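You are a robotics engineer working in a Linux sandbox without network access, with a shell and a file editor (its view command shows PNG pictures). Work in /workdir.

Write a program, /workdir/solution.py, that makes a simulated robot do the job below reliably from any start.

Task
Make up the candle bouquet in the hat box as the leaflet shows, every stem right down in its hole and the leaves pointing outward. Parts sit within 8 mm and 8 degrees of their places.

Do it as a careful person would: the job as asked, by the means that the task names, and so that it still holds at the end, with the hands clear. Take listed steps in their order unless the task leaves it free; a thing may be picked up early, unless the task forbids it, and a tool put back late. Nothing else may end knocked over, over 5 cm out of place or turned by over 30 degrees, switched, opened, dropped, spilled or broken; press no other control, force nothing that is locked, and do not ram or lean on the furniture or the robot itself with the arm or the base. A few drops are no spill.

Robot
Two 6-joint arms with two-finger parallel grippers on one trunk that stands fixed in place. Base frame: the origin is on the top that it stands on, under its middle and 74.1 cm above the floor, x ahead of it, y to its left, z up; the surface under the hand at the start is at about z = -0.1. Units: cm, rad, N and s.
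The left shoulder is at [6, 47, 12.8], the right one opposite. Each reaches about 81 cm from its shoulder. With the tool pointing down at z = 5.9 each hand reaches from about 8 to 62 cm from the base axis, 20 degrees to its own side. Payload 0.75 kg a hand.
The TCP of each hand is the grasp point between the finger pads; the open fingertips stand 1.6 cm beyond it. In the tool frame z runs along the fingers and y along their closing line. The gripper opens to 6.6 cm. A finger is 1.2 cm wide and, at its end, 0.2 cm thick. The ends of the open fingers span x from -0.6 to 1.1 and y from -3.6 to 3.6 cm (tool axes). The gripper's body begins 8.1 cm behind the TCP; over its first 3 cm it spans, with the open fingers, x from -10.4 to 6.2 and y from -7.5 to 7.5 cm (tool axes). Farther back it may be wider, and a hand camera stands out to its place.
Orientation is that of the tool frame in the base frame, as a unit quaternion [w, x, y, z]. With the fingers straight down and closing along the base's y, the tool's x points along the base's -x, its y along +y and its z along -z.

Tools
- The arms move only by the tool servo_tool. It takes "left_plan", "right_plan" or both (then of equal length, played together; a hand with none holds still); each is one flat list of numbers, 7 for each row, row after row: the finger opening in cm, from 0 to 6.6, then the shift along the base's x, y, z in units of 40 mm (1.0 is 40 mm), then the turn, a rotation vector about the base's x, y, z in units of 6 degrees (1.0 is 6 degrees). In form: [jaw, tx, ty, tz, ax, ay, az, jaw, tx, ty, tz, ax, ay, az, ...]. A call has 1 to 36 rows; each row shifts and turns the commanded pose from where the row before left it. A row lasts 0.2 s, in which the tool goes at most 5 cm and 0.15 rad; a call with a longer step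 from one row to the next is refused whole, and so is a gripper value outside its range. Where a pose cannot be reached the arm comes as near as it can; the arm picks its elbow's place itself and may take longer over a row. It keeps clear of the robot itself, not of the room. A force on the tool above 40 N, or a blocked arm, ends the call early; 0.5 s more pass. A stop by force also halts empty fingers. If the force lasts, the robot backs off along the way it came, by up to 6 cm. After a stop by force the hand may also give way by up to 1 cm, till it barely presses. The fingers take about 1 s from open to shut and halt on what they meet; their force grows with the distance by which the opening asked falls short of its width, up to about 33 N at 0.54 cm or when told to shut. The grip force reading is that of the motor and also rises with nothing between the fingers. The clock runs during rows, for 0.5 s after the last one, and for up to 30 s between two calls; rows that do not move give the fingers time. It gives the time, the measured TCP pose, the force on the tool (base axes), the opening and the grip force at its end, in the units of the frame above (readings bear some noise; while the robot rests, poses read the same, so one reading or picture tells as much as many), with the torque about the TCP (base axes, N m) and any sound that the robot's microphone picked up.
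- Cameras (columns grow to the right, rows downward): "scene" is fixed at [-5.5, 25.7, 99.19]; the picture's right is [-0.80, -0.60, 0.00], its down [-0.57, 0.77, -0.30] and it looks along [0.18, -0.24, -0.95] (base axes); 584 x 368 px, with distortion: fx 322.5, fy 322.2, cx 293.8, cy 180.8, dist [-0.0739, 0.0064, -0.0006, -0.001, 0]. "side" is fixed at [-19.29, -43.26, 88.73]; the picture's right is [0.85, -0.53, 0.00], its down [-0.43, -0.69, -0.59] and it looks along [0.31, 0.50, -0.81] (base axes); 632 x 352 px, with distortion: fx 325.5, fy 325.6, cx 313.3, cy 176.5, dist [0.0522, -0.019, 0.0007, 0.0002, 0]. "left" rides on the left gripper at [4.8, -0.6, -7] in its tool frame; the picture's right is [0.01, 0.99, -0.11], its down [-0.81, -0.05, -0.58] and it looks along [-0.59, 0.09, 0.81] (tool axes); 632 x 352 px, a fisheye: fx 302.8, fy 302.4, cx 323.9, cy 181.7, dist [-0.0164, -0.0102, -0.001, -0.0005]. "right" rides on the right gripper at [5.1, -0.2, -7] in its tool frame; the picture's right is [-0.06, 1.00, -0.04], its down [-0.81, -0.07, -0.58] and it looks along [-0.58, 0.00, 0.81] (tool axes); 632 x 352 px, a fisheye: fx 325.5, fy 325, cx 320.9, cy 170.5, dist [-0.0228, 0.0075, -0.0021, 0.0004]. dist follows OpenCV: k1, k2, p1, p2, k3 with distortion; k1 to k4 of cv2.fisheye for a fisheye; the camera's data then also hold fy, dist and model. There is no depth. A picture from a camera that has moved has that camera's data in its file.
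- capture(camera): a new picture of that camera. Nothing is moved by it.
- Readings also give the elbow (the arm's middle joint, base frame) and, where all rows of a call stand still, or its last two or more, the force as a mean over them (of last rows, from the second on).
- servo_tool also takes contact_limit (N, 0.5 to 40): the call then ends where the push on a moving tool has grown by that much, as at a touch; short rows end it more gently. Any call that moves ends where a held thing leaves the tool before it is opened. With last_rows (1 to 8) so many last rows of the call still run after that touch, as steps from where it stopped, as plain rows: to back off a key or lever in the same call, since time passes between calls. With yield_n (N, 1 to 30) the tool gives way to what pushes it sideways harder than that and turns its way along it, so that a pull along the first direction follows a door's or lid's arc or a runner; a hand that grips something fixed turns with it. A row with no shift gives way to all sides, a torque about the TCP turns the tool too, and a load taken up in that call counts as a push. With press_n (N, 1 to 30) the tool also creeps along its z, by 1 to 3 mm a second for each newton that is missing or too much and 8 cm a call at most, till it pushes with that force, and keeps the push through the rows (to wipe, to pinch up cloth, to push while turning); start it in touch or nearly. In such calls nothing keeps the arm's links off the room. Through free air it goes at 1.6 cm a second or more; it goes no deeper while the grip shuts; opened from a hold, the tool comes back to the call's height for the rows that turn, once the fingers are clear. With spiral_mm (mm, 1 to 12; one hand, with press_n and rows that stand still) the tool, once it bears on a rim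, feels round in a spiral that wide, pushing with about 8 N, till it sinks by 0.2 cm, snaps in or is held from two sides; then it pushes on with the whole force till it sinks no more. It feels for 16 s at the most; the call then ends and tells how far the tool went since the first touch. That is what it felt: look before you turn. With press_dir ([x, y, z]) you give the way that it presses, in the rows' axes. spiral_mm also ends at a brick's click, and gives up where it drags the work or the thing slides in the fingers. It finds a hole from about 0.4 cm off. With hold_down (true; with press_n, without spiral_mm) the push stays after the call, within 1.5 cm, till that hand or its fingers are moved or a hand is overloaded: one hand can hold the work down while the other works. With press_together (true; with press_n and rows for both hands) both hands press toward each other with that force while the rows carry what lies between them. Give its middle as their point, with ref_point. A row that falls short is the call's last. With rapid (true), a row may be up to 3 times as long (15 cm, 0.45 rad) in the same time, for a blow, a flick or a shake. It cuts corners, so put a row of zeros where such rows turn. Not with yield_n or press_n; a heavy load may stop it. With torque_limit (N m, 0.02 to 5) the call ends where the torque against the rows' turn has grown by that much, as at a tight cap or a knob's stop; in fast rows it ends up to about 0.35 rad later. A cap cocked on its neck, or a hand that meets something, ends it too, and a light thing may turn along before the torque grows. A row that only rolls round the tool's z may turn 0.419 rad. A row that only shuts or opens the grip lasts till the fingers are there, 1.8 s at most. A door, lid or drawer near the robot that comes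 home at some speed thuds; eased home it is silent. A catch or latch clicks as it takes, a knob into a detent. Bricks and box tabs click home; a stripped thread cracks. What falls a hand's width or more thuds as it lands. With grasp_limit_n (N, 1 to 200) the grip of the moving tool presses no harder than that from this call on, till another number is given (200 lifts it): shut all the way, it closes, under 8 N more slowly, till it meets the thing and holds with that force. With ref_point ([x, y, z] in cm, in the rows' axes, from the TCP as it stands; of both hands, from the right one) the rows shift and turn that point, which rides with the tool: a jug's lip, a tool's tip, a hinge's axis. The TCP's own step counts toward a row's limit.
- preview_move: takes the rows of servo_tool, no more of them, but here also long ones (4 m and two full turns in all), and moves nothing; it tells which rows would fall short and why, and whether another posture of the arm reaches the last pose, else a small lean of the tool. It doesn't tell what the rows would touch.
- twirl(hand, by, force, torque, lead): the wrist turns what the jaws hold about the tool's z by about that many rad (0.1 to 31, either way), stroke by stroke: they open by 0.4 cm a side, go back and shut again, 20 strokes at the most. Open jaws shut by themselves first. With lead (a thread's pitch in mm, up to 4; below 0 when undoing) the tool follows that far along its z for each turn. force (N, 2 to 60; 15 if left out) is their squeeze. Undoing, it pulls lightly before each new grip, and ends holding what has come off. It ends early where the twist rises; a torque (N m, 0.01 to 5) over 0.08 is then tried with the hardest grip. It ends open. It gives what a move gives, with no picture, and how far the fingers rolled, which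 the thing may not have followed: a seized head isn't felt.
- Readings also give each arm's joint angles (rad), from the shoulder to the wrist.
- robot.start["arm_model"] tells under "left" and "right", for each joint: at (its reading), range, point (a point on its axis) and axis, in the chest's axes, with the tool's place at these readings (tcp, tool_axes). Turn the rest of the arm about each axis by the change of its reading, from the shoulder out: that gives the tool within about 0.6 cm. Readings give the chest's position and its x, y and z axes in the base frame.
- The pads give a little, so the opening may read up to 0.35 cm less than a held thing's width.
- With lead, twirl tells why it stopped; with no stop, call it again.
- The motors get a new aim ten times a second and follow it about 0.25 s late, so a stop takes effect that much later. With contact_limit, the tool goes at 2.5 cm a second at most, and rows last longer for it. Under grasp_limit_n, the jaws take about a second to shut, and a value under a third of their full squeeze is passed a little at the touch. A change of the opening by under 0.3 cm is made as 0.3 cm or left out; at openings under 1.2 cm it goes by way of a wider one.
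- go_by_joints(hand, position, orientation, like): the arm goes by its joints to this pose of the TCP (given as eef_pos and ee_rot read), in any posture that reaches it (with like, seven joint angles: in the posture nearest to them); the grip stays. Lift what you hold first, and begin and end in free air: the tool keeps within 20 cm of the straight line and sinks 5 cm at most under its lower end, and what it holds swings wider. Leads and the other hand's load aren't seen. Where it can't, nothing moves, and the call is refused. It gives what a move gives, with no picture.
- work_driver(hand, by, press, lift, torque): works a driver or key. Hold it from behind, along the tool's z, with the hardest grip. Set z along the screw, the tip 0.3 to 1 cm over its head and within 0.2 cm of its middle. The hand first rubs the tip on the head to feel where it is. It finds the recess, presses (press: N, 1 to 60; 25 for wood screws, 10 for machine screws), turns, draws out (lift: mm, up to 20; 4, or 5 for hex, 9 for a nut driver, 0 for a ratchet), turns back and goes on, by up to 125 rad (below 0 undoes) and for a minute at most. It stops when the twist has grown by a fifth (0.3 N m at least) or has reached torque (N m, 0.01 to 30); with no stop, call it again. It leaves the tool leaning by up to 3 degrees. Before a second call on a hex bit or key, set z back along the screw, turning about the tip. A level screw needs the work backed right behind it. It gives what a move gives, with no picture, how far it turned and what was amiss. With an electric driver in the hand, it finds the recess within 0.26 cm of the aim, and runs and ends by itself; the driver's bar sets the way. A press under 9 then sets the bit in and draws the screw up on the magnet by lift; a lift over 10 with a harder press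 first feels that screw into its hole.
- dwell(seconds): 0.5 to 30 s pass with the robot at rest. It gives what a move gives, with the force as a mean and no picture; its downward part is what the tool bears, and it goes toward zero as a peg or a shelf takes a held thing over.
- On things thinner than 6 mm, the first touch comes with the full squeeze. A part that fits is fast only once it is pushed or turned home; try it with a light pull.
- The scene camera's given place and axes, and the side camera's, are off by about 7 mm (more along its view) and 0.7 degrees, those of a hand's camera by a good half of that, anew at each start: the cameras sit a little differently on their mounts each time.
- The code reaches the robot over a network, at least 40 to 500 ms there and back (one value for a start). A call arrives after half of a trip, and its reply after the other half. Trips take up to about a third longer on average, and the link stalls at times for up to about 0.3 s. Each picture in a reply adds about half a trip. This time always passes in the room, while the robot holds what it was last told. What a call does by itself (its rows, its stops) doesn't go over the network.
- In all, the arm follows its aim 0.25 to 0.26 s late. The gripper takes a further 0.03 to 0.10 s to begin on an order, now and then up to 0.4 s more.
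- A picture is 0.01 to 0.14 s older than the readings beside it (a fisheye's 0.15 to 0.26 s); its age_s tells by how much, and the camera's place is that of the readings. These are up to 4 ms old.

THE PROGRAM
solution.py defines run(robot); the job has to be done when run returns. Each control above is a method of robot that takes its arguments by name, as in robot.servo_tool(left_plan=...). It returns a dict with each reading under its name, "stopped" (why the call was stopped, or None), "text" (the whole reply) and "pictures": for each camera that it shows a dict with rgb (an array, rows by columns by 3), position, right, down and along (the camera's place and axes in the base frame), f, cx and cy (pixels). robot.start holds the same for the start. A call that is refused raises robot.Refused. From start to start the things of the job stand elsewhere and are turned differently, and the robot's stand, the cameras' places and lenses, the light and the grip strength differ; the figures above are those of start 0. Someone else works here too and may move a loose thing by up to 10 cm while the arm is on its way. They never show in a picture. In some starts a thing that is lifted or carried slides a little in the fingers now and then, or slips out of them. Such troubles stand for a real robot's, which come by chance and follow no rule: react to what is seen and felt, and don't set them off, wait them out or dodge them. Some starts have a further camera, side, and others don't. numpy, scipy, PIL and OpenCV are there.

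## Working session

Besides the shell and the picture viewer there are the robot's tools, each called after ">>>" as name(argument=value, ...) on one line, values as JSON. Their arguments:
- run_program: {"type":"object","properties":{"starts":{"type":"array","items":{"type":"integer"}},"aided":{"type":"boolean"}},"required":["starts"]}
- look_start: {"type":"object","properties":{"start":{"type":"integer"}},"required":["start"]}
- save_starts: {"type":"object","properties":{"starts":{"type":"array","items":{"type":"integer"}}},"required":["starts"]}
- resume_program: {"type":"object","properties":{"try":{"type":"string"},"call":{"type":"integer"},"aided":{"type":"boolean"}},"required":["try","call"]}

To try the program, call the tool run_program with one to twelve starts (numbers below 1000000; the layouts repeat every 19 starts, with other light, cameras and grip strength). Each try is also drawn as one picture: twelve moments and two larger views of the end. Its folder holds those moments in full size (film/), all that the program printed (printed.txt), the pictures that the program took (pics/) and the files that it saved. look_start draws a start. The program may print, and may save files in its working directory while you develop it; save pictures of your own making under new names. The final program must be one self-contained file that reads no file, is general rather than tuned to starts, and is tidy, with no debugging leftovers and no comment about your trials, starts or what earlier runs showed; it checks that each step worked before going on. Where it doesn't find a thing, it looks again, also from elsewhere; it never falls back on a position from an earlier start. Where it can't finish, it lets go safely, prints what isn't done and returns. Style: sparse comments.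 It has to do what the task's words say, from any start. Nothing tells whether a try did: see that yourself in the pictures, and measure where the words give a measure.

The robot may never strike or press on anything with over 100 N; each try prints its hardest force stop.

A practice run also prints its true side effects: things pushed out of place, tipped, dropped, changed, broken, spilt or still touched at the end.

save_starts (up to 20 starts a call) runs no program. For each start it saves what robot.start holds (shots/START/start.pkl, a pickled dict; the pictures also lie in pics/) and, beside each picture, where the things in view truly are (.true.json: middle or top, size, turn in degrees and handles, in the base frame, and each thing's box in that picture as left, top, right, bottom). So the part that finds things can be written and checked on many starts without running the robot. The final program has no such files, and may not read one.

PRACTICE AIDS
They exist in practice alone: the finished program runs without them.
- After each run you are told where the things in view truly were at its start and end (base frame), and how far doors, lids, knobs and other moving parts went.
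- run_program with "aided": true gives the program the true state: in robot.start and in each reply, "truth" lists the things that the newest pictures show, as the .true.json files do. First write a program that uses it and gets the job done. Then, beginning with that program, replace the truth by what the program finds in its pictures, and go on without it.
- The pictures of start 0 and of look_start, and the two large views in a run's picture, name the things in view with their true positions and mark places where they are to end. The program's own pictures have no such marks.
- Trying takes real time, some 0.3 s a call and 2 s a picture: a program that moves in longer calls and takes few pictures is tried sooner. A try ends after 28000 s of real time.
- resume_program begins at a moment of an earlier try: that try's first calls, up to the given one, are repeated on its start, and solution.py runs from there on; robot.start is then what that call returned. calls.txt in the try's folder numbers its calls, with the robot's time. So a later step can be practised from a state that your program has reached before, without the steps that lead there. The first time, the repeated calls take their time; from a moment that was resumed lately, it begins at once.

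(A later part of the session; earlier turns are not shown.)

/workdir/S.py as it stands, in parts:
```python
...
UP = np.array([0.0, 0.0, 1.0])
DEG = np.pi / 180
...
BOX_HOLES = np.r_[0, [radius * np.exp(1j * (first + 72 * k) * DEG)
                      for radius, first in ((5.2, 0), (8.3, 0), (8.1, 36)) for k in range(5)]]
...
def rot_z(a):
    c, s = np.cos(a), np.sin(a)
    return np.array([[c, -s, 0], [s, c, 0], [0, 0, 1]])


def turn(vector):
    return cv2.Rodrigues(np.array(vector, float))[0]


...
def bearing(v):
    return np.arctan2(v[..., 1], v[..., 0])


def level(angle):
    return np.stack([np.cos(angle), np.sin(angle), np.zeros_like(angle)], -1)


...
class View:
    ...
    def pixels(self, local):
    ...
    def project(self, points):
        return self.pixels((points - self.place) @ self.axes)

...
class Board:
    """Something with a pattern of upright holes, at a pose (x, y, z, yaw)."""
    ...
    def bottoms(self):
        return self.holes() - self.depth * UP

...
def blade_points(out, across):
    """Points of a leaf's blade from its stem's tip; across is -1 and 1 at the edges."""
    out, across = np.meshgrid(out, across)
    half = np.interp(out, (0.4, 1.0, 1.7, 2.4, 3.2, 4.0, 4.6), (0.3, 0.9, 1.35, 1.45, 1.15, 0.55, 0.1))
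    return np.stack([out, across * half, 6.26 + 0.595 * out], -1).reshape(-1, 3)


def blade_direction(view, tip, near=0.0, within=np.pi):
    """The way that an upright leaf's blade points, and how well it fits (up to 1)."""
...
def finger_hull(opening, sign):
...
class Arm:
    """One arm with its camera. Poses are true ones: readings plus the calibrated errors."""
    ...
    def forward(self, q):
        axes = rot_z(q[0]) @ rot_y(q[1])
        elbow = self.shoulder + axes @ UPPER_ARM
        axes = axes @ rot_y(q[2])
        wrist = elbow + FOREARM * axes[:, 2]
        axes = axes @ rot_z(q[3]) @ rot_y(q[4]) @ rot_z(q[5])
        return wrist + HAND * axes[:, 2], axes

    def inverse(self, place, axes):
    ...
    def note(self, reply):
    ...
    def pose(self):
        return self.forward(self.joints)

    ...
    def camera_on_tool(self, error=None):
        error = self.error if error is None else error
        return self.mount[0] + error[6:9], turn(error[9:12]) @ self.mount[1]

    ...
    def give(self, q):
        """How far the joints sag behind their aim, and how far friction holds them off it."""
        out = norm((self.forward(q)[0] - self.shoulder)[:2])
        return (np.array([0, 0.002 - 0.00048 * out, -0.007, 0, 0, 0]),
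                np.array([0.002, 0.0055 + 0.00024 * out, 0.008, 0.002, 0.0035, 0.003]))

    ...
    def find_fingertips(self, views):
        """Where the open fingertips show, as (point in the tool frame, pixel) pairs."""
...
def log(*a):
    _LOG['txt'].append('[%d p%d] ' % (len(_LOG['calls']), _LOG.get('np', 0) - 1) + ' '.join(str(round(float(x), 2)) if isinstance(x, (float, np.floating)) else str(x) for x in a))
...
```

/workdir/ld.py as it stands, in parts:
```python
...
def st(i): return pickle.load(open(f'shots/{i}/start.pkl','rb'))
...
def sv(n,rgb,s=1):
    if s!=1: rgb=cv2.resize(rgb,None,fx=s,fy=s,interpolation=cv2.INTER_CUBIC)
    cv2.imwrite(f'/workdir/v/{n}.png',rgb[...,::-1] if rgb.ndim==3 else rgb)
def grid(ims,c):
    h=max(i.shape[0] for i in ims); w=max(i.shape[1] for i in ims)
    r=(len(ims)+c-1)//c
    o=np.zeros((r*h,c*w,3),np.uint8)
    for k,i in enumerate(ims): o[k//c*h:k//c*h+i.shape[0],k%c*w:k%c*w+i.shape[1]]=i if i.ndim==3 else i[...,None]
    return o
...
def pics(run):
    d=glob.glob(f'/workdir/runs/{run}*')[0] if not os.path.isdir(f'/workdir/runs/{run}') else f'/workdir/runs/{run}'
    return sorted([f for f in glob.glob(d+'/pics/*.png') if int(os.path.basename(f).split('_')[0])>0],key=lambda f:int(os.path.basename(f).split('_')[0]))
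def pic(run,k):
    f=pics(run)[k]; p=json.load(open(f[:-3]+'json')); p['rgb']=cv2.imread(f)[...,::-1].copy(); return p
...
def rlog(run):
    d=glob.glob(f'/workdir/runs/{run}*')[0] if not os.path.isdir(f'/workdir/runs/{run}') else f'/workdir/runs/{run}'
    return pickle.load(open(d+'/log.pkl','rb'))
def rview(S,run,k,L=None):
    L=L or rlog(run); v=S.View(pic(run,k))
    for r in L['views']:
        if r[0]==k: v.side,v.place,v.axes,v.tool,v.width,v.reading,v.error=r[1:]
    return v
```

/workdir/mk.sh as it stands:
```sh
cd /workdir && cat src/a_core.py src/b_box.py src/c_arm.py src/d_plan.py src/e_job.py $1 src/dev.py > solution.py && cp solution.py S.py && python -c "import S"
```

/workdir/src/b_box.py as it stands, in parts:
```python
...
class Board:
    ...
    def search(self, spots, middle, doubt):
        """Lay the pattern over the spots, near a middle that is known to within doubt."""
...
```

View /workdir/runs/013_start2/film.png

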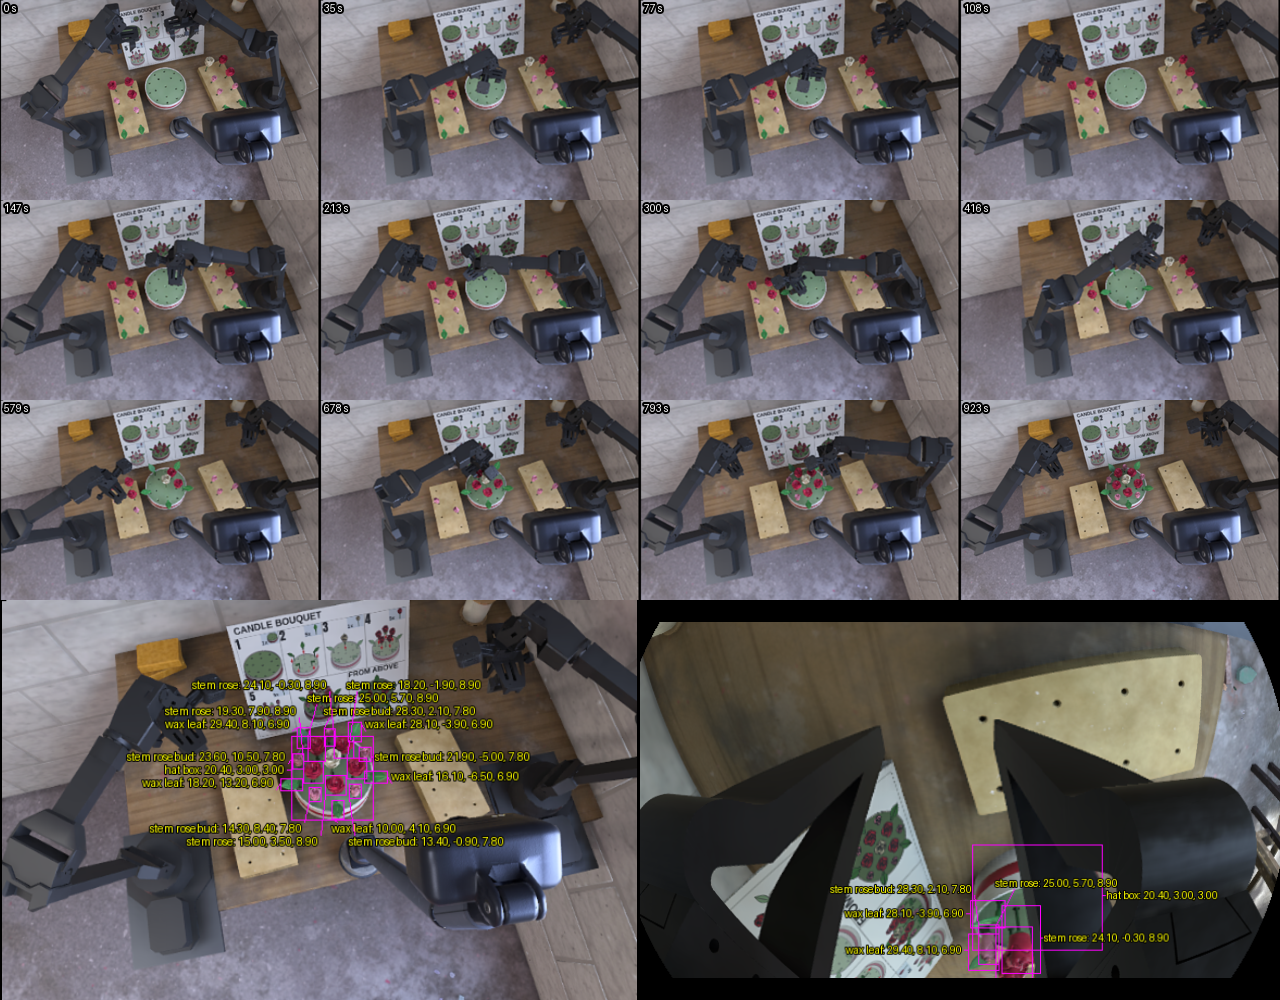

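```bash
cd /workdir && grep "MOVE" runs/013_start8/log.txt | tail -2; cat > t1.py <<'EOF'
from ld import *
from S import *
class R: start=st(8)
a=Arm(R,'right'); print(R.start['arm_model']['right']['range'])
L=rlog('013_start8'); a.note(L['calls'][-1][2]); print(a.reading, a.pose[0], a.shoulder)
tip=(np.array([14,-32.7,4.6])-a.pose[0])@a.pose[1]; ax=a.pose[1]
for z in (5,8,11,14,16,19):
    t=np.array([14,-32.7,z]); across=level(bearing(t-a.shoulder)+np.pi/2); o=[]
    for tilt in np.arange(-.4,.41,.1):
        T=turn(tilt*across)@ax; q=a.inverse(t-T@tip,T); o.append('%5.2f/%4.2f'%(q[1],q[4]))
    print(z,*o)
EOF
python t1.py; grep -B14 -A12 "RETRY insert" runs/013_start7/log.txt | cut -c1-130;  grep -B12 -A14 "RETRY insert" runs/013_start2/log.txt | cut -c1-130; head -12 runs/013_start2/log.txt | cut -c1-120
```

```text
[218 p65] MOVE red rose right slot 6 hole 1 cost 0.74 [ 8. 30.  0.]
[246 p70] MOVE red rose right slot 4 hole 5 cost 6.29 [18. 45.  0.]
[[-3.05433, 3.05433], [-1.81514, 1.22173], [0.0, 0.0], [0.03491, 3.10669], [-3.05433, 3.05433], [-1.8326, 2.19911], [-3.05433, 3.05433]]
[ 0.93 -0.41  2.27  0.11  1.59 -2.88] [ 14.1  -32.55  15.28] [  6.02 -46.99  12.82]
5 -0.88/1.44 -0.76/1.47 -0.64/1.51 -0.52/1.55 -0.41/1.60 -0.30/1.66 -0.20/1.71 -0.09/1.77  0.01/1.83
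8 -0.88/1.54 -0.77/1.57 -0.65/1.61 -0.54/1.66 -0.44/1.71 -0.33/1.76 -0.23/1.82 -0.13/1.87 -0.03/1.93
11 -0.87/1.63 -0.76/1.67 -0.66/1.71 -0.55/1.76 -0.45/1.81 -0.35/1.87 -0.25/1.92 -0.15/1.97 -0.06/2.03
14 -0.85/1.72 -0.75/1.76 -0.65/1.81 -0.55/1.86 -0.45/1.91 -0.35/1.97 -0.26/2.02 -0.17/2.07 -0.08/2.13
16 -0.84/1.78 -0.74/1.82 -0.64/1.87 -0.54/1.92 -0.44/1.98 -0.35/2.03 -0.26/2.09 -0.17/2.14 -0.08/2.19
19 -0.80/1.86 -0.71/1.91 -0.61/1.96 -0.52/2.02 -0.43/2.07 -0.34/2.13 -0.25/2.18 -0.17/2.24 -0.09/2.29
[161 p52]       settle [ 0.04 -0.13 -0.09] 0.36
[162 p52]       settle [0.02 0.01 0.05] 0.4
[163 p52]    width 0.95
[167 p53]    track 5 [14  5 10 15  6] [-0.07  0.04] 0.1
[170 p54]    track 2 [14 10] [ 0.02 -0.01] 0.04
[170 p54]    tip 0.35 [ 0.02  0.   -0.01] [305.09  47.13]
[171 p54]       settle [-0.09  0.06 -0.26] 0.52
[172 p54]       settle [-0.01 -0.11  0.18] 0.14
[173 p54]       settle [ 0.11 -0.05  0.48] 0.35
[174 p54]       settle [0.08 0.05 0.35] 0.33
[175 p54]       settle [ 0.02  0.01 -0.25] 0.49
[176 p54]    in 0.6 [ 0.15 -0.14 -0.49] [ 2.1 -4.4  1.6]
[177 p54]    in 1.8 [ 0.09 -0.13 -1.8 ] [ 1.1 -1.3 11.1]
[178 p54]    in 3.4 [ 0.22 -0.4  -2.27] [ 1.5  0.7 16.1]
[179 p54] RETRY insert the stem doesn't go into its hole
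[182 p55]    track 5 [14  5 10 15  6] [-0.13  0.1 ] 0.18
[185 p56]    track 2 [10 15] [ 0.03 -0.01] 0.04
[185 p56]    tip 0.5 [-0.6   0.05  0.19] [305.01  59.18]
[186 p56]       settle [ 0.09 -0.09 -0.17] 0.17
[187 p56]       settle [ 0.03 -0.04 -0.03] 0.11
[188 p56]    in 0.6 [ 0.06  0.16 -0.98] [ 1.5 -6.6  3. ]
[189 p56]    in 1.8 [ 0.03  0.18 -1.99] [-1.3  4.  -1.5]
[190 p56]    in 3.4 [-0.02  0.15 -3.54] [ 1.2 -0.4  3.4]
[192 p57]    blade 4.5 0.53
[192 p57]       settle [ 0.18 -0.06  0.36] 0.0
[193 p57]       settle [ 0.06 -0.08  0.27] 0.32
[194 p57]       settle [-0.05 -0.07  0.17] 0.24
[544 p129]    track 1 [15] [0.11 0.08] 0.13
[547 p130]    track 2 [10 15] [-0.04 -0.02] 0.09
[547 p130]    tip 0.25 [-0.06 -1.34 -0.1 ] [277.75  43.63]
[548 p130]       settle [ 0.12 -0.26 -0.68] 6.3
[549 p130]       settle [ 0.08 -0.11 -0.27] 5.89
[550 p130]       settle [0.1  0.09 0.45] 5.24
[551 p130]       settle [-0.1  -0.04  0.04] 5.6
[552 p130]       settle [-0.01  0.07  0.62] 5.09
[553 p130]       settle [-0.16  0.09  0.33] 5.3
[554 p130]       settle [-0.01  0.05  0.42] 5.24
[556 p130]    in 0.6 [-0.04  0.12 -0.01] [-3.6 -8.4  1.5]
[557 p130]    in 0.6 [-0.04  0.14 -0.02] [ 2.1  6.5 14.4]
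[558 p130] RETRY insert the stem doesn't go into its hole
[561 p131]    track 2 [ 6 15] [-0.05 -0.1 ] 0.16
[564 p132]    track 2 [10 15] [0.07 0.1 ] 0.16
[564 p132]    tip none
[565 p132]       settle [-0.07 -0.07 -0.14] 0.07
[566 p132]       settle [0.13 0.26 0.77] 1.08
[567 p132]       settle [0.1  0.18 0.95] 0.86
[568 p132]       settle [ 0.09 -0.05 -0.05] 0.47
[569 p132]       settle [ 0.09 -0.05 -0.05] 0.47
[570 p132]       settle [-0.08  0.09 -0.16] 0.58
[571 p132]       settle [-0.13  0.11  0.2 ] 0.87
[573 p132]    in 0.6 [-0.2  -0.14 -1.25] [ 5.6 10.9  2.6]
[574 p132]    in 1.8 [-0.18 -0.   -1.88] [3.8 8.5 1.6]
[575 p132]    in 3.4 [-0.07 -0.11 -3.53] [3.4 9.6 2. ]
[578 p133]    stands 0.92
[4 p1]    spot [20.5   3.75  6.1 ] 0.98
[6 p2]    fit 14 [21.06  3.51  5.45  0.55] 0.19
[8 p3]    fit 16 [21.44  3.79  5.51  0.55] 0.24
[10 p4]    fit 12 [22.24  3.9   5.46  0.54] 0.21
[12 p5]    fit 11 [22.28  3.96  5.41  0.55] 0.24
[14 p6]    fit 12 [22.28  3.92  5.53  0.54] 0.33
[16 p7]    fit 10 [22.24  3.97  5.34  0.54] 0.59
[18 p8]    fit 13 [22.33  3.84  5.34  0.54] 0.8
[20 p9]    fit 14 [22.33  3.84  5.35  0.54] 0.8
[20 p9]    fit 14 [22.36  3.85  5.49  0.54] 2.74
[20 p9] RETRY calibrate the pictures of the holes don't agree
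[23 p11]    spot [20.5   3.75  6.1 ] 0.98
```

```bash
cd /workdir && grep MOVE runs/013_start7/log.txt | sed -n 4,5p; grep "CAL" runs/013_start*/log.txt | sed 's/.*start\([0-9]*\).*CAL \([a-z]*\) \[[^]]*\] \[[^]]*\]/\1 \2/'; sed -n 13,24p runs/013_start2/log.txt | cut -c1-80; python -c "
from ld import *
o=[pic('013_start7',54)['rgb'],pic('013_start7',56)['rgb'],pic('013_start2',130)['rgb'],pic('013_start2',132)['rgb']]
sv('a',grid(o,2))"
```

```text
[154 p50] MOVE leaf left slot 3 hole 10 cost 1.28 [ 20.    -6.26 175.  ]
[200 p59] MOVE leaf left slot 1 hole 6 cost 1.31 [ 16.   -11.26 170.  ]
2 left [ 0.    0.62 -0.68  4.29 -1.92  1.43] [ 0.31  0.92 -0.74] [-0.3  -0.3  -0.61]
2 right [-0.    0.24  0.34  3.26  0.68 -3.13] [-0.38  0.34  0.06] [-0.32 -0.21  0.52]
3 left [-0.01 -0.01  0.22 -1.08  1.17  1.3 ] [ 0.73 -0.15  0.32] [-0.06  0.06 -0.01]
3 right [ 0.   -0.06  0.23  0.92  1.01 -0.75] [ 0.48 -0.02 -1.1 ] [-0.38 -0.01  0.32]
5 left [-0.    0.27  0.12  0.37 -0.7  -1.08] [ 0.42 -0.05  0.12] [-0.01  0.1  -0.32]
5 right [ 0.01  0.26 -0.03 -1.26 -0.44  1.13] [ 0.03  0.5  -0.38] [-0.41 -0.26  0.38]
6 left [ 0.    0.23 -0.19  1.83 -1.95  1.25] [-0.09 -0.12  0.61] [ 0.15 -0.04 -0.55]
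6 right [-0.    0.18  0.23 -1.51  0.36 -0.92] [-0.57  0.06 -0.06] [ 0.06 -0.03  0.  ]
7 left [-0.01 -0.25 -0.4   0.27 -1.11  2.26] [-0.27 -0.04 -0.17] [-0.19 -0.19 -0.25]
7 right [-0.    0.09 -0.28 -0.5  -1.25 -2.82] [-0.04 -0.12  0.17] [-0.21 -0.13  0.57]
8 left [ 0.    0.34 -0.17  2.68 -0.03 -1.22] [-0.34 -0.27 -0.11] [-0.23 -0.06  0.03]
8 right [ 0.01 -0.24  0.47 -0.28 -0.26  2.69] [ 0.11 -0.14 -0.18] [-0.43 -0.22  0.32]
[25 p12]    fit 14 [21.09  3.75  5.42  0.54] 0.21
[27 p13]    fit 16 [21.43  3.64  5.41  0.54] 0.18
[29 p14]    fit 12 [22.18  3.97  5.45  0.54] 0.46
[31 p15]    fit 10 [22.38  3.95  5.14  0.55] 0.49
[33 p16]    fit 12 [22.28  3.91  5.31  0.54] 0.67
[35 p17]    fit 11 [22.29  3.92  5.4   0.53] 0.62
[37 p18]    fit 13 [22.34  3.88  5.44  0.53] 0.63
[39 p19]    fit 14 [22.36  3.88  5.47  0.54] 0.66
[39 p19]    fit 14 [22.37  3.89  5.53  0.54] 0.65
[49 p24] rack [15.49 23.74  3.03  0.08] 26 27 8
[49 p24]    fit 6 [22.37  3.87  5.62  0.54] 0.67
[49 p24] CAL left [22.37  3.87  5.62  0.54] [15.49 23.72  3.14  0.08] [ 0.    0.
```

View /workdir/v/a.png

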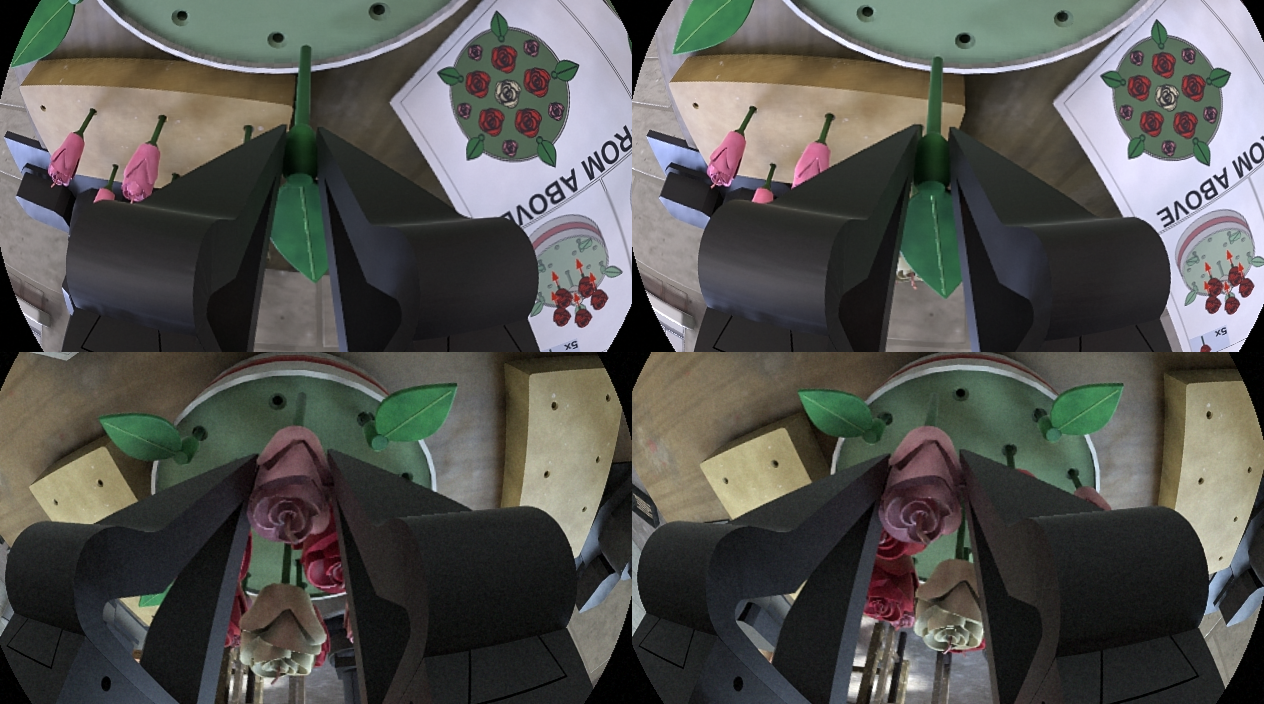

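```bash
cd /workdir && sed -n 174,181p runs/013_start7/calls.txt | cut -c1-200; python - <<'EOF'
from ld import *
import numpy as np
L=rlog('013_start7')
for i in range(174,179):
    n,k,d=L['calls'][i]; print(i+1,np.round(np.array(k['left_plan']).reshape(-1,7).sum(0)[1:4]*4,2),d['left_eef_pos'],d['left_contact_force'],d['left_moment'],d['left_grip_width'])
EOF
cat > solution.py <<'EOF'
def run(robot):
    robot.capture(camera='left'); robot.capture(camera='scene')
    print(robot.start['left_eef_pos'], robot.start['left_contact_force'])
EOF
```

```text
174 305.2 s servo_tool
175 306.3 s servo_tool
176 308.1 s servo_tool
177 309.6 s servo_tool
178 311.3 s servo_tool
179 313.6 s servo_tool
180 315.5 s servo_tool
181 317.0 s servo_tool
175 [0.03 0.07 1.31] [22.46, -8.49, 13.54] [-1.8, 4.5, -2.7] [-0.02, -0.05, 0.02] 0.95
176 [ 0.01  0.06 -2.31] [22.59, -8.52, 11.79] [2.1, -4.4, 1.6] [0.11, 0.07, 0.01] 0.95
177 [-0.19  0.07 -2.31] [22.54, -8.54, 10.48] [1.1, -1.3, 11.1] [0.15, 0.05, 0.0] 0.95
178 [-0.09  0.16 -2.01] [22.64, -8.65, 9.99] [1.5, 0.7, 16.1] [0.08, -0.01, -0.02] 0.95
179 [-0.14  0.2   7.07] [22.27, -7.96, 12.31] [-0.8, 1.4, -2.8] [-0.08, -0.08, -0.01] 0.95
```

>>> resume_program(try="013_start7", call=177)

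```text
start 7: the program ran to its end; ended at 310 s after 2 calls; force stops 0; side effects: posy leaf is still touched; picture: runs/014_start7/film.png
truly, at the start (base frame, cm): hat box middle [19.1, -1.5, 3.1], turned -87.0 degrees; wax leaf middle [-3.7, 26.6, 4.7], turned -172.0 degrees; wax leaf middle [-2.6, 18.6, 4.7], turned -171.0 degrees; wax leaf middle [3.2, 27.6, 4.7], turned -172.0 degrees; wax leaf middle [-0.1, -23.0, 4.7], turned -170.0 degrees; wax leaf middle [1.2, -30.9, 4.7], turned -170.0 degrees; stem rosebud middle [6.3, 20.0, 5.7], turned 98.0 degrees; stem rosebud middle [12.2, 28.8, 5.7], turned -173.0 degrees; stem rosebud middle [8.7, -21.4, 5.7], turned -132.0 degrees; stem rosebud middle [10.3, -29.3, 5.7], turned -101.0 degrees; stem rosebud middle [15.7, -20.4, 5.7], turned -48.0 degrees; stem rose middle [13.4, 21.1, 6.8], turned 98.0 degrees; stem rose middle [19.2, 30.1, 6.8], turned 165.0 degrees; stem rose middle [20.2, 22.0, 6.8], turned -156.0 degrees; stem rose middle [17.0, -28.2, 6.8], turned -98.0 degrees; stem rose middle [23.9, -27.1, 6.8], turned -48.0 degrees
truly, at the end (base frame, cm): hat box middle [19.1, -1.5, 3.1], turned -87.0 degrees; wax leaf middle [-3.7, 26.6, 4.7], turned -172.0 degrees; wax leaf middle [11.0, -8.0, 6.9], turned -142.0 degrees; wax leaf middle [23.1, -11.2, 8.3], turned -62.0 degrees; wax leaf middle [10.3, 4.1, 6.9], turned 148.0 degrees; wax leaf middle [21.6, 8.6, 6.9], turned 77.0 degrees; stem rosebud middle [6.3, 20.0, 5.7], turned 98.0 degrees; stem rosebud middle [12.2, 28.8, 5.7], turned -173.0 degrees; stem rosebud middle [8.7, -21.5, 5.7], turned -132.0 degrees; stem rosebud middle [10.3, -29.3, 5.7], turned -101.0 degrees; stem rosebud middle [15.7, -20.4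, 5.7], turned -48.0 degrees; stem rose middle [13.4, 21.1, 6.8], turned 98.0 degrees; stem rose middle [19.2, 30.1, 6.8], turned 165.0 degrees; stem rose middle [20.2, 22.0, 6.8], turned -156.0 degrees; stem rose middle [17.0, -28.2, 6.8], turned -98.0 degrees; stem rose middle [23.9, -27.1, 6.8], turned -48.0 degrees
[22.56, -8.56, 10.47] [0.9, -0.2, 10.8]
```

```bash
cd /workdir && ls runs/014_start7/pics | tail -4; python -c "
from ld import *
f=pics('014_start7')
a=cv2.imread(f[-2])[...,::-1]; b=cv2.imread(f[-1])[...,::-1]
sv('a',grid([cv2.resize(a[:200,160:470],None,fx=2,fy=2),cv2.resize(b[60:260,150:460],None,fx=2,fy=2)],2))"
```

```text
211_left.json
211_left.png
212_scene.json
212_scene.png
```

View /workdir/v/a.png

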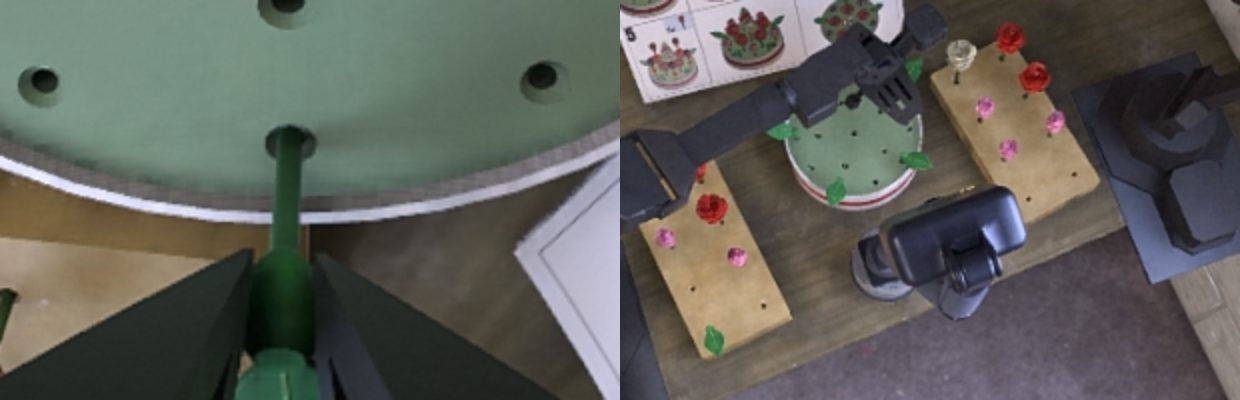

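```bash
cd /workdir && cat > stat.py <<'EOF'
import sys,re,glob
import numpy as np
def nums(s): return [float(x) for x in re.findall(r'-?\d+\.?\d*(?:e-?\d+)?',s)]
def moves(run):
    out=[]; m=None
    for t in open(f'/workdir/runs/{run}/log.txt'):
        if not t.startswith('['): continue
        head,b=t.split(']',1); b=b.strip()
        if b.startswith('MOVE'): m=dict(run=run,kind=b.split()[1][0],side='L' if 'left' in b else 'R',at=head[1:],cost=float(re.search(r'cost (\S+)',b).group(1)),lean=nums(b.split('[')[1])[0],tip=[],ins=[],blade=[],retry=0,true=None,stands=None,there=[]); out.append(m)
        if not m: continue
        w=b.split()[0]
        if w=='tip': m['tip'].append(nums(b)[:4])
        if w=='in': m['ins'].append(nums(b))
        if w=='blade': m['blade'].append(nums(b))
        if w=='there': m['there']+=nums(b)
        if w=='stands': m['stands']=nums(b)
        if w=='RETRY': m['retry']+=1
        if w=='TRUE': m['true']=nums(b.split('box')[0])
    return out
if __name__=='__main__':
    np.set_printoptions(suppress=True,precision=2,linewidth=200)
    M=[m for a in sys.argv[1:] for r in sorted(glob.glob(f'/workdir/runs/{a}*')) for m in moves(r.split('/')[-1])]
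    for k in 'lwrb':
        ms=[m for m in M if m['kind']==k and m['ins']]
        T=np.array([m['tip'][0] for m in ms if m['tip'] and m['tip'][0]])
        q=lambda a: np.percentile(a,(0,10,50,90,100))
        print(k,len(ms),'tips',len(T),'contrast',q(T[:,0]),'dx',q(T[:,1]),'dy',q(T[:,2]))
        I=np.array([m['ins'][0] for m in ms]); E=np.array([m['ins'][-1] for m in ms])
        print('  entry off',q(np.hypot(I[:,1],I[:,2])),'z',q(I[:,3]),'end z',q(E[:,3]),'maxF',q([max(i[6] for i in m['ins']) for m in ms]))
        print('  there',q([t for m in ms for t in m['there']]),'stands',q([m['stands'][0] for m in ms if m['stands']]))
EOF
mv stat.py sta.py; python sta.py 013
```

```text
l 30 tips 30 contrast [0.32 0.38 0.65 0.99 1.11] dx [-0.14 -0.07  0.03  0.11  0.21] dy [-0.13 -0.08 -0.03  0.05  0.18]
  entry off [0.   0.03 0.06 0.14 0.21] z [-0.81 -0.72 -0.6  -0.32  0.04] end z [-3.55 -3.44 -3.36 -3.32 -3.19] maxF [ 2.8   3.19  6.7  13.19 16.1 ]
  there [0.16 0.44 0.65 0.74 0.79] stands [0.5  0.56 0.72 0.8  0.84]
w 6 tips 6 contrast [0.3  0.32 0.41 0.45 0.46] dx [-0.16 -0.14 -0.03  0.05  0.09] dy [-0.09 -0.07 -0.02  0.02  0.04]
  entry off [0.03 0.05 0.12 0.2  0.22] z [-0.85 -0.69 -0.49 -0.45 -0.43] end z [-3.52 -3.46 -3.34 -3.17 -3.07] maxF [ 2.5   4.15  8.1  14.35 14.4 ]
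  there [0.3 0.3 0.3 0.3 0.3] stands [0.3 0.3 0.3 0.3 0.3]
r 26 tips 26 contrast [0.16 0.27 0.39 0.56 0.66] dx [-0.27 -0.18 -0.01  0.1   0.12] dy [-0.14 -0.1   0.    0.06  0.06]
  entry off [0.02 0.05 0.08 0.16 0.29] z [-1.04 -0.88 -0.63 -0.46 -0.39] end z [-3.52 -3.4  -3.35 -3.26 -3.1 ] maxF [ 1.7   3.75  7.8  12.7  15.4 ]
  there [0.37 0.55 0.96 0.99 1.  ] stands [0.39 0.58 0.94 0.98 0.99]
b 25 tips 25 contrast [0.25 0.31 0.43 0.63 0.72] dx [-0.18 -0.11  0.    0.19  0.25] dy [-1.34 -0.15  0.01  0.05  0.13]
  entry off [0.01 0.04 0.09 0.16 0.23] z [-0.69 -0.59 -0.46 -0.3  -0.01] end z [-3.53 -3.45 -3.36 -3.3  -3.11] maxF [ 2.8  4.5  7.  13.  14.4]
  there [0.71 0.79 0.97 1.   1.  ] stands [0.64 0.82 0.95 1.   1.  ]
```

```bash
cd /workdir && sh mk.sh && cat > t1.py <<'EOF'
from ld import *
import S
from S import *
run='013_start2'; L=rlog(run)
class R: start=L['start']
a=Arm(R,'left'); o=[]
for ks in (range(2,10),range(12,20)):
    vs=[rview(S,run,k,L) for k in ks]; a.error=vs[-1].error
    f=a.find_fingertips(vs); off,fa=a.camera_on_tool()
    print([p for _,p in f],[p-vs[0].pixels((x-off)@fa) for x,p in f])
    im=np.clip(np.mean([v.rgb for v in vs],0)*2,0,255).astype(np.uint8)
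    for _,p in f: cv2.circle(im,tuple(p.round().astype(int)),2,(255,255,0),-1)
    o.append(im[:240])
sv('a',grid(o,2))
EOF
python t1.py
```

```text
[array([401.08, 146.22]), array([225.31, 121.31])] [array([-2.8,  0.4]), array([ 0.5, -1.2])]
[array([401.01, 145.83]), array([225.43, 121.03])] [array([-1.2,  0.3]), array([ 0.5, -1.5])]
```

View /workdir/v/a.png

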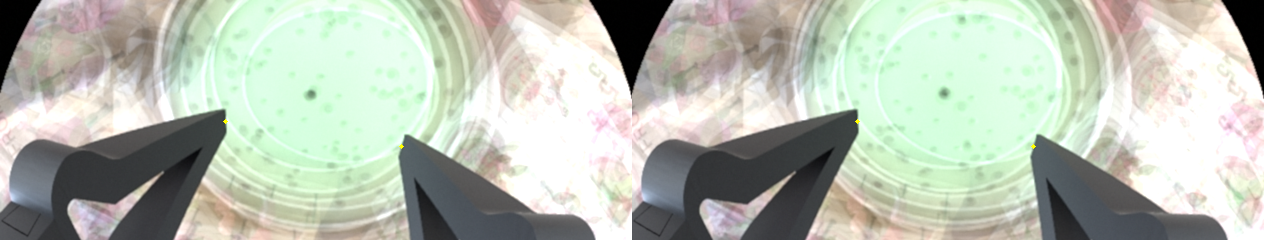

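```bash
cd /workdir && cat > t2.py <<'EOF'
import sys
from ld import *
import S
from S import *
for run in sys.argv[1:]:
  L=rlog(run)
  class R: start=L['start']
  for side in ('left','right'):
    a=Arm(R,side); P,A=a.forward(a.reading); D=[];prev=a.reading.copy();cq=a.reading.copy()
    for n,k,d in L['calls']:
        if n!='servo_tool' or side+'_plan' not in k: continue
        qs=[cq]
        for r in np.array(k[side+'_plan']).reshape(-1,7):
            P=P+4*r[1:4]; A=turn(r[4:]*6*DEG)@A
            if abs(r[1:]).max()>0: qs.append(a.inverse(P,A))
        cq=qs[-1]; a.note(d)
        if len(qs)>3 and a.pose[0][2]>14:
            sag,play=a.give(cq); D.append((cq-a.reading,qs[-1]-qs[-3],sag,play))
    dev,ch,sag,play=map(np.array,zip(*D)); o=[]
    for j in range(6):
        m=abs(ch[:,j])>0.03
        X=np.c_[np.ones(m.sum()),np.sign(ch[m,j])*play[m,j]]; y=dev[m,j]-sag[m,j]; c=np.linalg.lstsq(X,y,rcond=None)[0]
        o.append('%4.1f(%3.1f)'%(c[1],1000*np.std(X@c-y)))
    print(run[4:],side[0],*o)
EOF
python t2.py 013_start2 013_start3 013_start5 013_start6 013_start7 013_start8 012_start4 012_start13; grep -c settle runs/013*/log.txt
```

```text
start2 l -0.3(6.0)  1.0(8.6)  0.8(12.1) -0.0(1.6)  0.8(14.4)  1.0(8.0)
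start2 r  0.1(8.3)  0.8(24.6) -0.1(32.3) -0.6(8.9)  1.7(23.6)  0.9(11.5)
start3 l  0.5(6.8)  1.0(18.6)  0.5(28.4) -0.0(7.4)  0.6(25.7)  1.2(8.0)
start3 r  2.6(9.1)  1.2(21.3)  0.5(22.5) -2.9(4.4)  0.9(19.1)  1.8(11.8)
start5 l  0.5(7.2)  1.3(12.5)  0.8(20.3)  0.0(nan)  1.5(20.2)  0.8(8.7)
start5 r  0.3(8.7)  0.9(22.1)  0.1(28.8) -0.0(13.0)  0.7(24.0)  0.8(11.7)
start6 l -0.0(7.0)  1.0(13.0)  0.3(21.1) -3.7(7.7)  1.3(20.1)  0.9(7.7)
start6 r  2.1(9.6)  1.1(13.8)  0.5(21.5) -0.0(5.1)  0.6(16.6)  1.3(11.8)
start7 l  0.4(7.0)  0.9(14.0)  0.6(17.7) -0.0(2.8)  0.7(18.5)  1.0(6.3)
start7 r -0.6(7.7)  1.0(18.3)  0.3(23.2) -0.0(9.2)  0.5(20.7) -0.1(10.1)
start8 l  0.9(6.2)  0.9(17.0)  0.6(25.3) -0.6(6.8) -1.1(22.4)  0.6(7.6)
start8 r -0.6(7.9)  0.7(20.1) -0.3(26.7)  0.0(10.8) -0.8(18.5)  1.0(10.2)
start4 l -0.0(6.6)  1.1(21.5)  0.0(32.0) -0.0(6.5)  1.9(27.2)  1.1(9.3)
start4 r  3.0(8.0)  1.0(11.3)  0.8(11.4) -0.6(8.0)  0.0(8.9)  0.6(8.9)
start13 l  1.0(4.8)  1.5(19.1)  1.7(24.9)  3.7(4.9)  1.8(26.9)  0.8(6.5)
start13 r -0.9(5.8)  0.8(16.1)  0.8(20.6)  0.0(0.0)  0.2(18.7)  0.6(8.5)
runs/013_start2/log.txt:131
runs/013_start3/log.txt:91
runs/013_start5/log.txt:74
runs/013_start6/log.txt:88
runs/013_start7/log.txt:91
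runs/013_start8/log.txt:38
numpy/_core/_methods.py:222: RuntimeWarning: Degrees of freedom <= 0 for slice
  ret = _var(a, axis=axis, dtype=dtype, out=out, ddof=ddof,
numpy/_core/_methods.py:180: RuntimeWarning: invalid value encountered in divide
  arrmean = um.true_divide(arrmean, div, out=arrmean,
numpy/_core/_methods.py:214: RuntimeWarning: invalid value encountered in scalar divide
  ret = ret.dtype.type(ret / rcount)
```

```bash
cd /workdir && cat > t2.py <<'EOF'
import sys
from ld import *
import S
from S import *
run,side,a0,a1=sys.argv[1],sys.argv[2],int(sys.argv[3]),int(sys.argv[4])
L=rlog(run)
class R: start=L['start']
a=Arm(R,side); P0,A0=a.forward(a.reading)
f=lambda x:' '.join('%4d'%round(1000*v) for v in x)
for i,(n,k,d) in enumerate(L['calls']):
    if n!='servo_tool' or side+'_plan' not in k: continue
    for r in np.array(k[side+'_plan']).reshape(-1,7): P0=P0+4*r[1:4]; A0=turn(r[4:]*6*DEG)@A0
    q=a.reading; a.note(d)
    if a0<=i+1<=a1: print(i+1,'%2d'%(len(k[side+'_plan'])//7),'dev',f(a.inverse(P0,A0)-a.reading),'| moved',f(a.reading-q),(P0-a.pose[0]).round(1))
EOF
python t2.py 013_start2 right 545 575;python t2.py 013_start2 left 545 575
```

```text
545  3 dev    3  -93  189  -10 -134   -1 | moved   40   37  -82  -16  150   49 [-0.1 -0.2 -0.6]
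546  7 dev   -1  -59   92   -3  -91   -8 | moved    9  165  143  -14  -81    0 [0.2 0.1 0.4]
548  4 dev    0  -73  130   -7 -107    2 | moved   41   37 -112  -52   77   33 [ 0.1 -0.1  0.1]
549  2 dev   -4  -70  132   -6 -108   -1 | moved    0   -1   16   -3   -8    0 [ 0.3 -0.1 -0.1]
550  2 dev   -5  -69  113   -2  -99   -1 | moved   -2    0   25    1  -13    0 [ 0.3 -0.1  0.4]
551  2 dev   -2  -79  131   -4 -111    0 | moved   -3    8  -28    2   14   -1 [ 0.2 -0.1  0.4]
552  2 dev    1  -85  124   -8 -105    3 | moved    0    0   19    0  -10    0 [ 0.1 -0.1  0.9]
553  2 dev    2  -94  126   -5 -107    4 | moved    0    0   -9   -5    6    0 [-0.  -0.   1.4]
554  2 dev    2  -99  131   -3 -109    1 | moved    2   -1    4    2   -3    3 [-0.1 -0.1  1.4]
555  2 dev   -1  -98  135   -1 -110    0 | moved    0   -9   -9    0    5   -5 [ 0.  -0.2  1.3]
556  6 dev    0  -48  126   -4 -107    1 | moved    1   20    9    3  -12    5 [ 0.1  0.  -1.1]
557  2 dev   -3  -36  116   -7  -99   -5 | moved    0   -1    2    0   -2    0 [ 0.3 -0.  -1.5]
558  4 dev    0  -99  137   -4 -112   -3 | moved   -4  -20   -7   -3   18   -3 [ 0.  -0.2  1.3]
559  6 dev    0 -107  158   -5 -124    0 | moved    0 -237   17    0   -4   -4 [-0.1 -0.5  0.9]
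560  3 dev   -4  -62  136   -1 -115  -10 | moved  -85    5   14   87 -136  -85 [ 0.3  0.  -0.6]
562  3 dev    0  -66  135   -6 -106    1 | moved   59   11  -18  -17   31   59 [ 0.1 -0.1 -0.4]
563  7 dev    3  -46  110   -6  -98    1 | moved    2  198   -5   -8   11    9 [ 0.   0.2 -0.7]
565  4 dev    3  -68  126   -7 -103    1 | moved    7   19    3   -4   40    8 [-0.1 -0.  -0. ]
566  2 dev    2  -85  110   -5  -99   -3 | moved    2    0   31   -2  -13    0 [-0.   0.   1.4]
567  2 dev   -2  -75   98   -1  -91   -3 | moved    0   -4   14    0  -14    0 [0.1 0.  1.2]
568  2 dev   -1  -45   99   -6  -90   -2 | moved   -1    5  -44    6   28    7 [ 0.2  0.1 -0.5]
569  2 dev   -4  -53  114   -6  -97   -6 | moved    0    0    0    0    0    0 [ 0.3 -0.1 -0.5]
570  2 dev   -1  -65  123   -7 -105   -5 | moved   -5    0   -4    1    6   -3 [ 0.2 -0.  -0.1]
571  2 dev    2  -60  132   -6 -113    2 | moved    0   12  -11   -1    6    0 [ 0.   0.1 -0.7]
572  2 dev    1  -87  124   -5 -102    0 | moved    4    0   19    0  -18    3 [-0.  -0.1  1.1]
573  2 dev   -1  -84  107   -6  -99   -7 | moved    4  -28  103   -6  -73  -12 [ 0.1 -0.1  1.4]
574  2 dev   -4  -81  101   -4  -97   -5 | moved   -1  -16   50    2  -45   -9 [ 0.3 -0.1  1.4]
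575  5 dev   -3  -58   71   -9  -80    0 | moved   -4  -13   79    2  -70  -10 [0.4 0.1 1. ]
```

```bash
cd /workdir && cat tp.py; cat > t2.py <<'EOF'
import sys,re
from ld import *
from S import *
rows=[]
for run in sys.argv[1:]:
    L=rlog(run); n=0; first=True
    for t in L['txt']:
        if 'MOVE' in t: side='left' if 'left' in t else 'right'
        if '  tip' in t: n=0; first=True
        if 'settle' in t: n+=1
        if '   in 0.6' in t and first:
            first=False; c=int(t[1:].split()[0]); d=L['calls'][c-1][2]; v=[float(x) for x in re.findall(r'-?\d+\.\d*',t.split('0.6',1)[1])]
            rows.append((d[side+'_joint angles'][3],n,np.hypot(v[0],v[1]),abs(v[2]+.6)))
r=np.array(rows)
for a,b in ((0,.8),(.8,.95),(.95,1.1),(1.1,1.3),(1.3,1.6),(1.6,3)):
    m=(r[:,0]>=a)&(r[:,0]<b); print(a,b,m.sum(),r[m,1:].mean(0),r[m,1:].max(0,initial=0))
EOF
python t2.py 013_start{2,3,5,6,7,8}
```

```text
import S, sys, time
from lay import *
from S import *
class Rb: pass
K=dict(L=LEAF,b=BUD,R=RED,W=WHITE)
for s in map(int,sys.argv[1:]) if sys.argv[1:] else range(19):
    o=layout(s); rb=Rb(); rb.start=st(s); f=Florist(rb); t=time.process_time()
    for a in f.arms:
        a.box=Board(BOX_HOLES,None,o['box']); a.rack=Board(RACK_HOLES,None,o[a.side])
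        f.waiting+=[Stem(K[k],a,i,np.pi) for i,k in enumerate(o[a.side+'_kinds'].ravel())]
    out=[]
    for kind in ORDER:
        while m:=f.next_move(kind):
            f.waiting.remove(m.stem); f.filled.add(m.hole); f.active=m.stem.arm
            if m.cost>3: out.append('%s%s%d>%d c%.0f l%.0f s%.0f'%(kind.name[0],m.stem.arm.side[0].upper(),m.stem.slot,m.hole,m.cost,m.lean/DEG,wrap(m.put_side-np.angle(BOX_HOLES[m.hole]),np.pi)/DEG))
    print(s,'%.1f'%(time.process_time()-t),' | '.join(out))
0 0.8 3 [6.   0.13 0.54] [7.   0.24 0.65]
0.8 0.95 7 [4.43 0.1  0.26] [7.   0.17 0.64]
0.95 1.1 12 [4.   0.08 0.13] [7.   0.17 0.24]
1.1 1.3 15 [3.13 0.11 0.16] [6.   0.22 0.44]
1.3 1.6 34 [2.82 0.09 0.11] [7.   0.29 0.51]
1.6 3 18 [3.   0.1  0.15] [6.   0.27 0.32]
```

```bash
cd /workdir && cat > t1.py <<'EOF'
import sys,re
from ld import *
import S
from S import *
def mview(run,k,L):
    v=rview(S,run,k,L); P,A=v.tool
    for sg in (1,-1):
        h=finger_hull(v.width,sg); h=(h[:,None]+h[None]).reshape(-1,3)/2
        cv2.fillConvexPoly(v.clear,cv2.convexHull(v.project(P+h@A.T).round().astype(np.int32)),0)
    v.clear=cv2.erode(v.clear,np.ones((5,5))); return v
if __name__=='__main__':
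  o=[]
  for run in sys.argv[1:]:
    L=rlog(run); tips=[(k,a) for t,k,a in L['obj'] if t=='tip']; out=[]
    for t in L['txt']:
        if '  blade' not in t: continue
        k=int(re.match(r'\[\d+ p(-?\d+)',t).group(1)); a=[a for j,a in tips if j<k][-1]
        B=Board(BOX_HOLES,3.4,None,a[4]); v=mview(run,k,L); outw=B.pose[3]+np.angle(BOX_HOLES[a[3]])
        fits=[(*blade_direction(v,B.bottoms()[a[3]]+r*UP,outw,45*DEG),r) for r in np.arange(-1,2.4,.1)]
        b=max(fits,key=lambda f:f[1]); out.append('%.1f/%.1f/%.2f'%(b[2],(b[0]-outw)/DEG,b[1]))
        im=v.rgb.astype(np.uint8)
        for p in v.project(B.bottoms()[a[3]]+blade_points(np.linspace(.4,4.6,12),(-1,1))@rot_z(b[0]).T): cv2.circle(im,tuple(p.round().astype(int)),1,(255,255,0),-1)
        o.append(im[40:340,220:420])
    print(run,*out)
  sv('a',grid(o[::4][:12],6))
EOF
python t1.py 013_start{2,3,5,6,7,8}; grep -h "blade\|TRUE wax" runs/013_start5/log.txt | cut -c1-80
```

```text
013_start2 -0.2/-2.5/0.71 -0.1/4.5/0.67 -0.2/-8.5/0.69 -0.2/-3.0/0.68 -0.0/3.0/0.66 -0.1/4.0/0.66 -0.1/-1.0/0.72 -0.2/0.0/0.59 -0.2/-2.0/0.75 -0.1/8.0/0.72 -0.1/-8.0/0.75 -0.1/-1.0/0.73
013_start3 -0.1/-3.0/0.35 -0.1/1.0/0.36 -0.1/11.0/0.53 -0.1/0.0/0.47 -0.1/-3.5/0.56 -0.1/-1.0/0.55 -0.1/-5.5/0.70 -0.1/0.5/0.70 -0.1/-1.5/0.73
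013_start5 -0.1/-0.5/0.82 -0.1/2.0/0.75 -0.1/0.5/0.54 -0.1/1.0/0.69 -0.1/-4.5/0.78
013_start6 -0.0/-2.5/0.83 -0.1/-2.0/0.83 -0.2/-1.0/0.63 -0.1/-3.5/0.81 -0.1/0.5/0.84
013_start7 -0.1/0.0/0.74 -0.1/-4.0/0.74 -0.1/0.0/0.77 -0.2/14.0/0.41 -0.2/-7.5/0.53 -0.2/-2.5/0.54 -0.0/4.5/0.53 -0.1/0.5/0.53 -0.0/-0.5/0.73
013_start8 -0.1/-1.5/0.55 -0.1/2.0/0.63 -0.1/0.5/0.73 -0.1/-5.5/0.63 -0.1/0.0/0.62 -0.1/1.0/0.58
[80 p34]    blade -0.5 0.81
[82 p35]    TRUE wax leaf [0.02 0.1 ] foot 2.7 tilt 2 yaw -1.0 box [18.4, 2.4, 3
[106 p40]    blade 1.5 0.72
[108 p41]    TRUE wax leaf [-0.02 -0.02] foot 2.7 tilt 2 yaw 3.0 box [18.4, 2.4,
[131 p46]    blade 0.5 0.5
[133 p47]    TRUE wax leaf [-0.08  0.02] foot 2.7 tilt 2 yaw 1.0 box [18.4, 2.4,
[155 p52]    blade 0.5 0.66
[157 p53]    TRUE wax leaf [0.06 0.  ] foot 2.7 tilt 2 yaw 2.0 box [18.4, 2.3, 3
[182 p58]    blade -3.0 0.69
[184 p59]    TRUE wax leaf [ 0.05 -0.04] foot 2.7 tilt 2 yaw -5.0 box [18.4, 2.3
```

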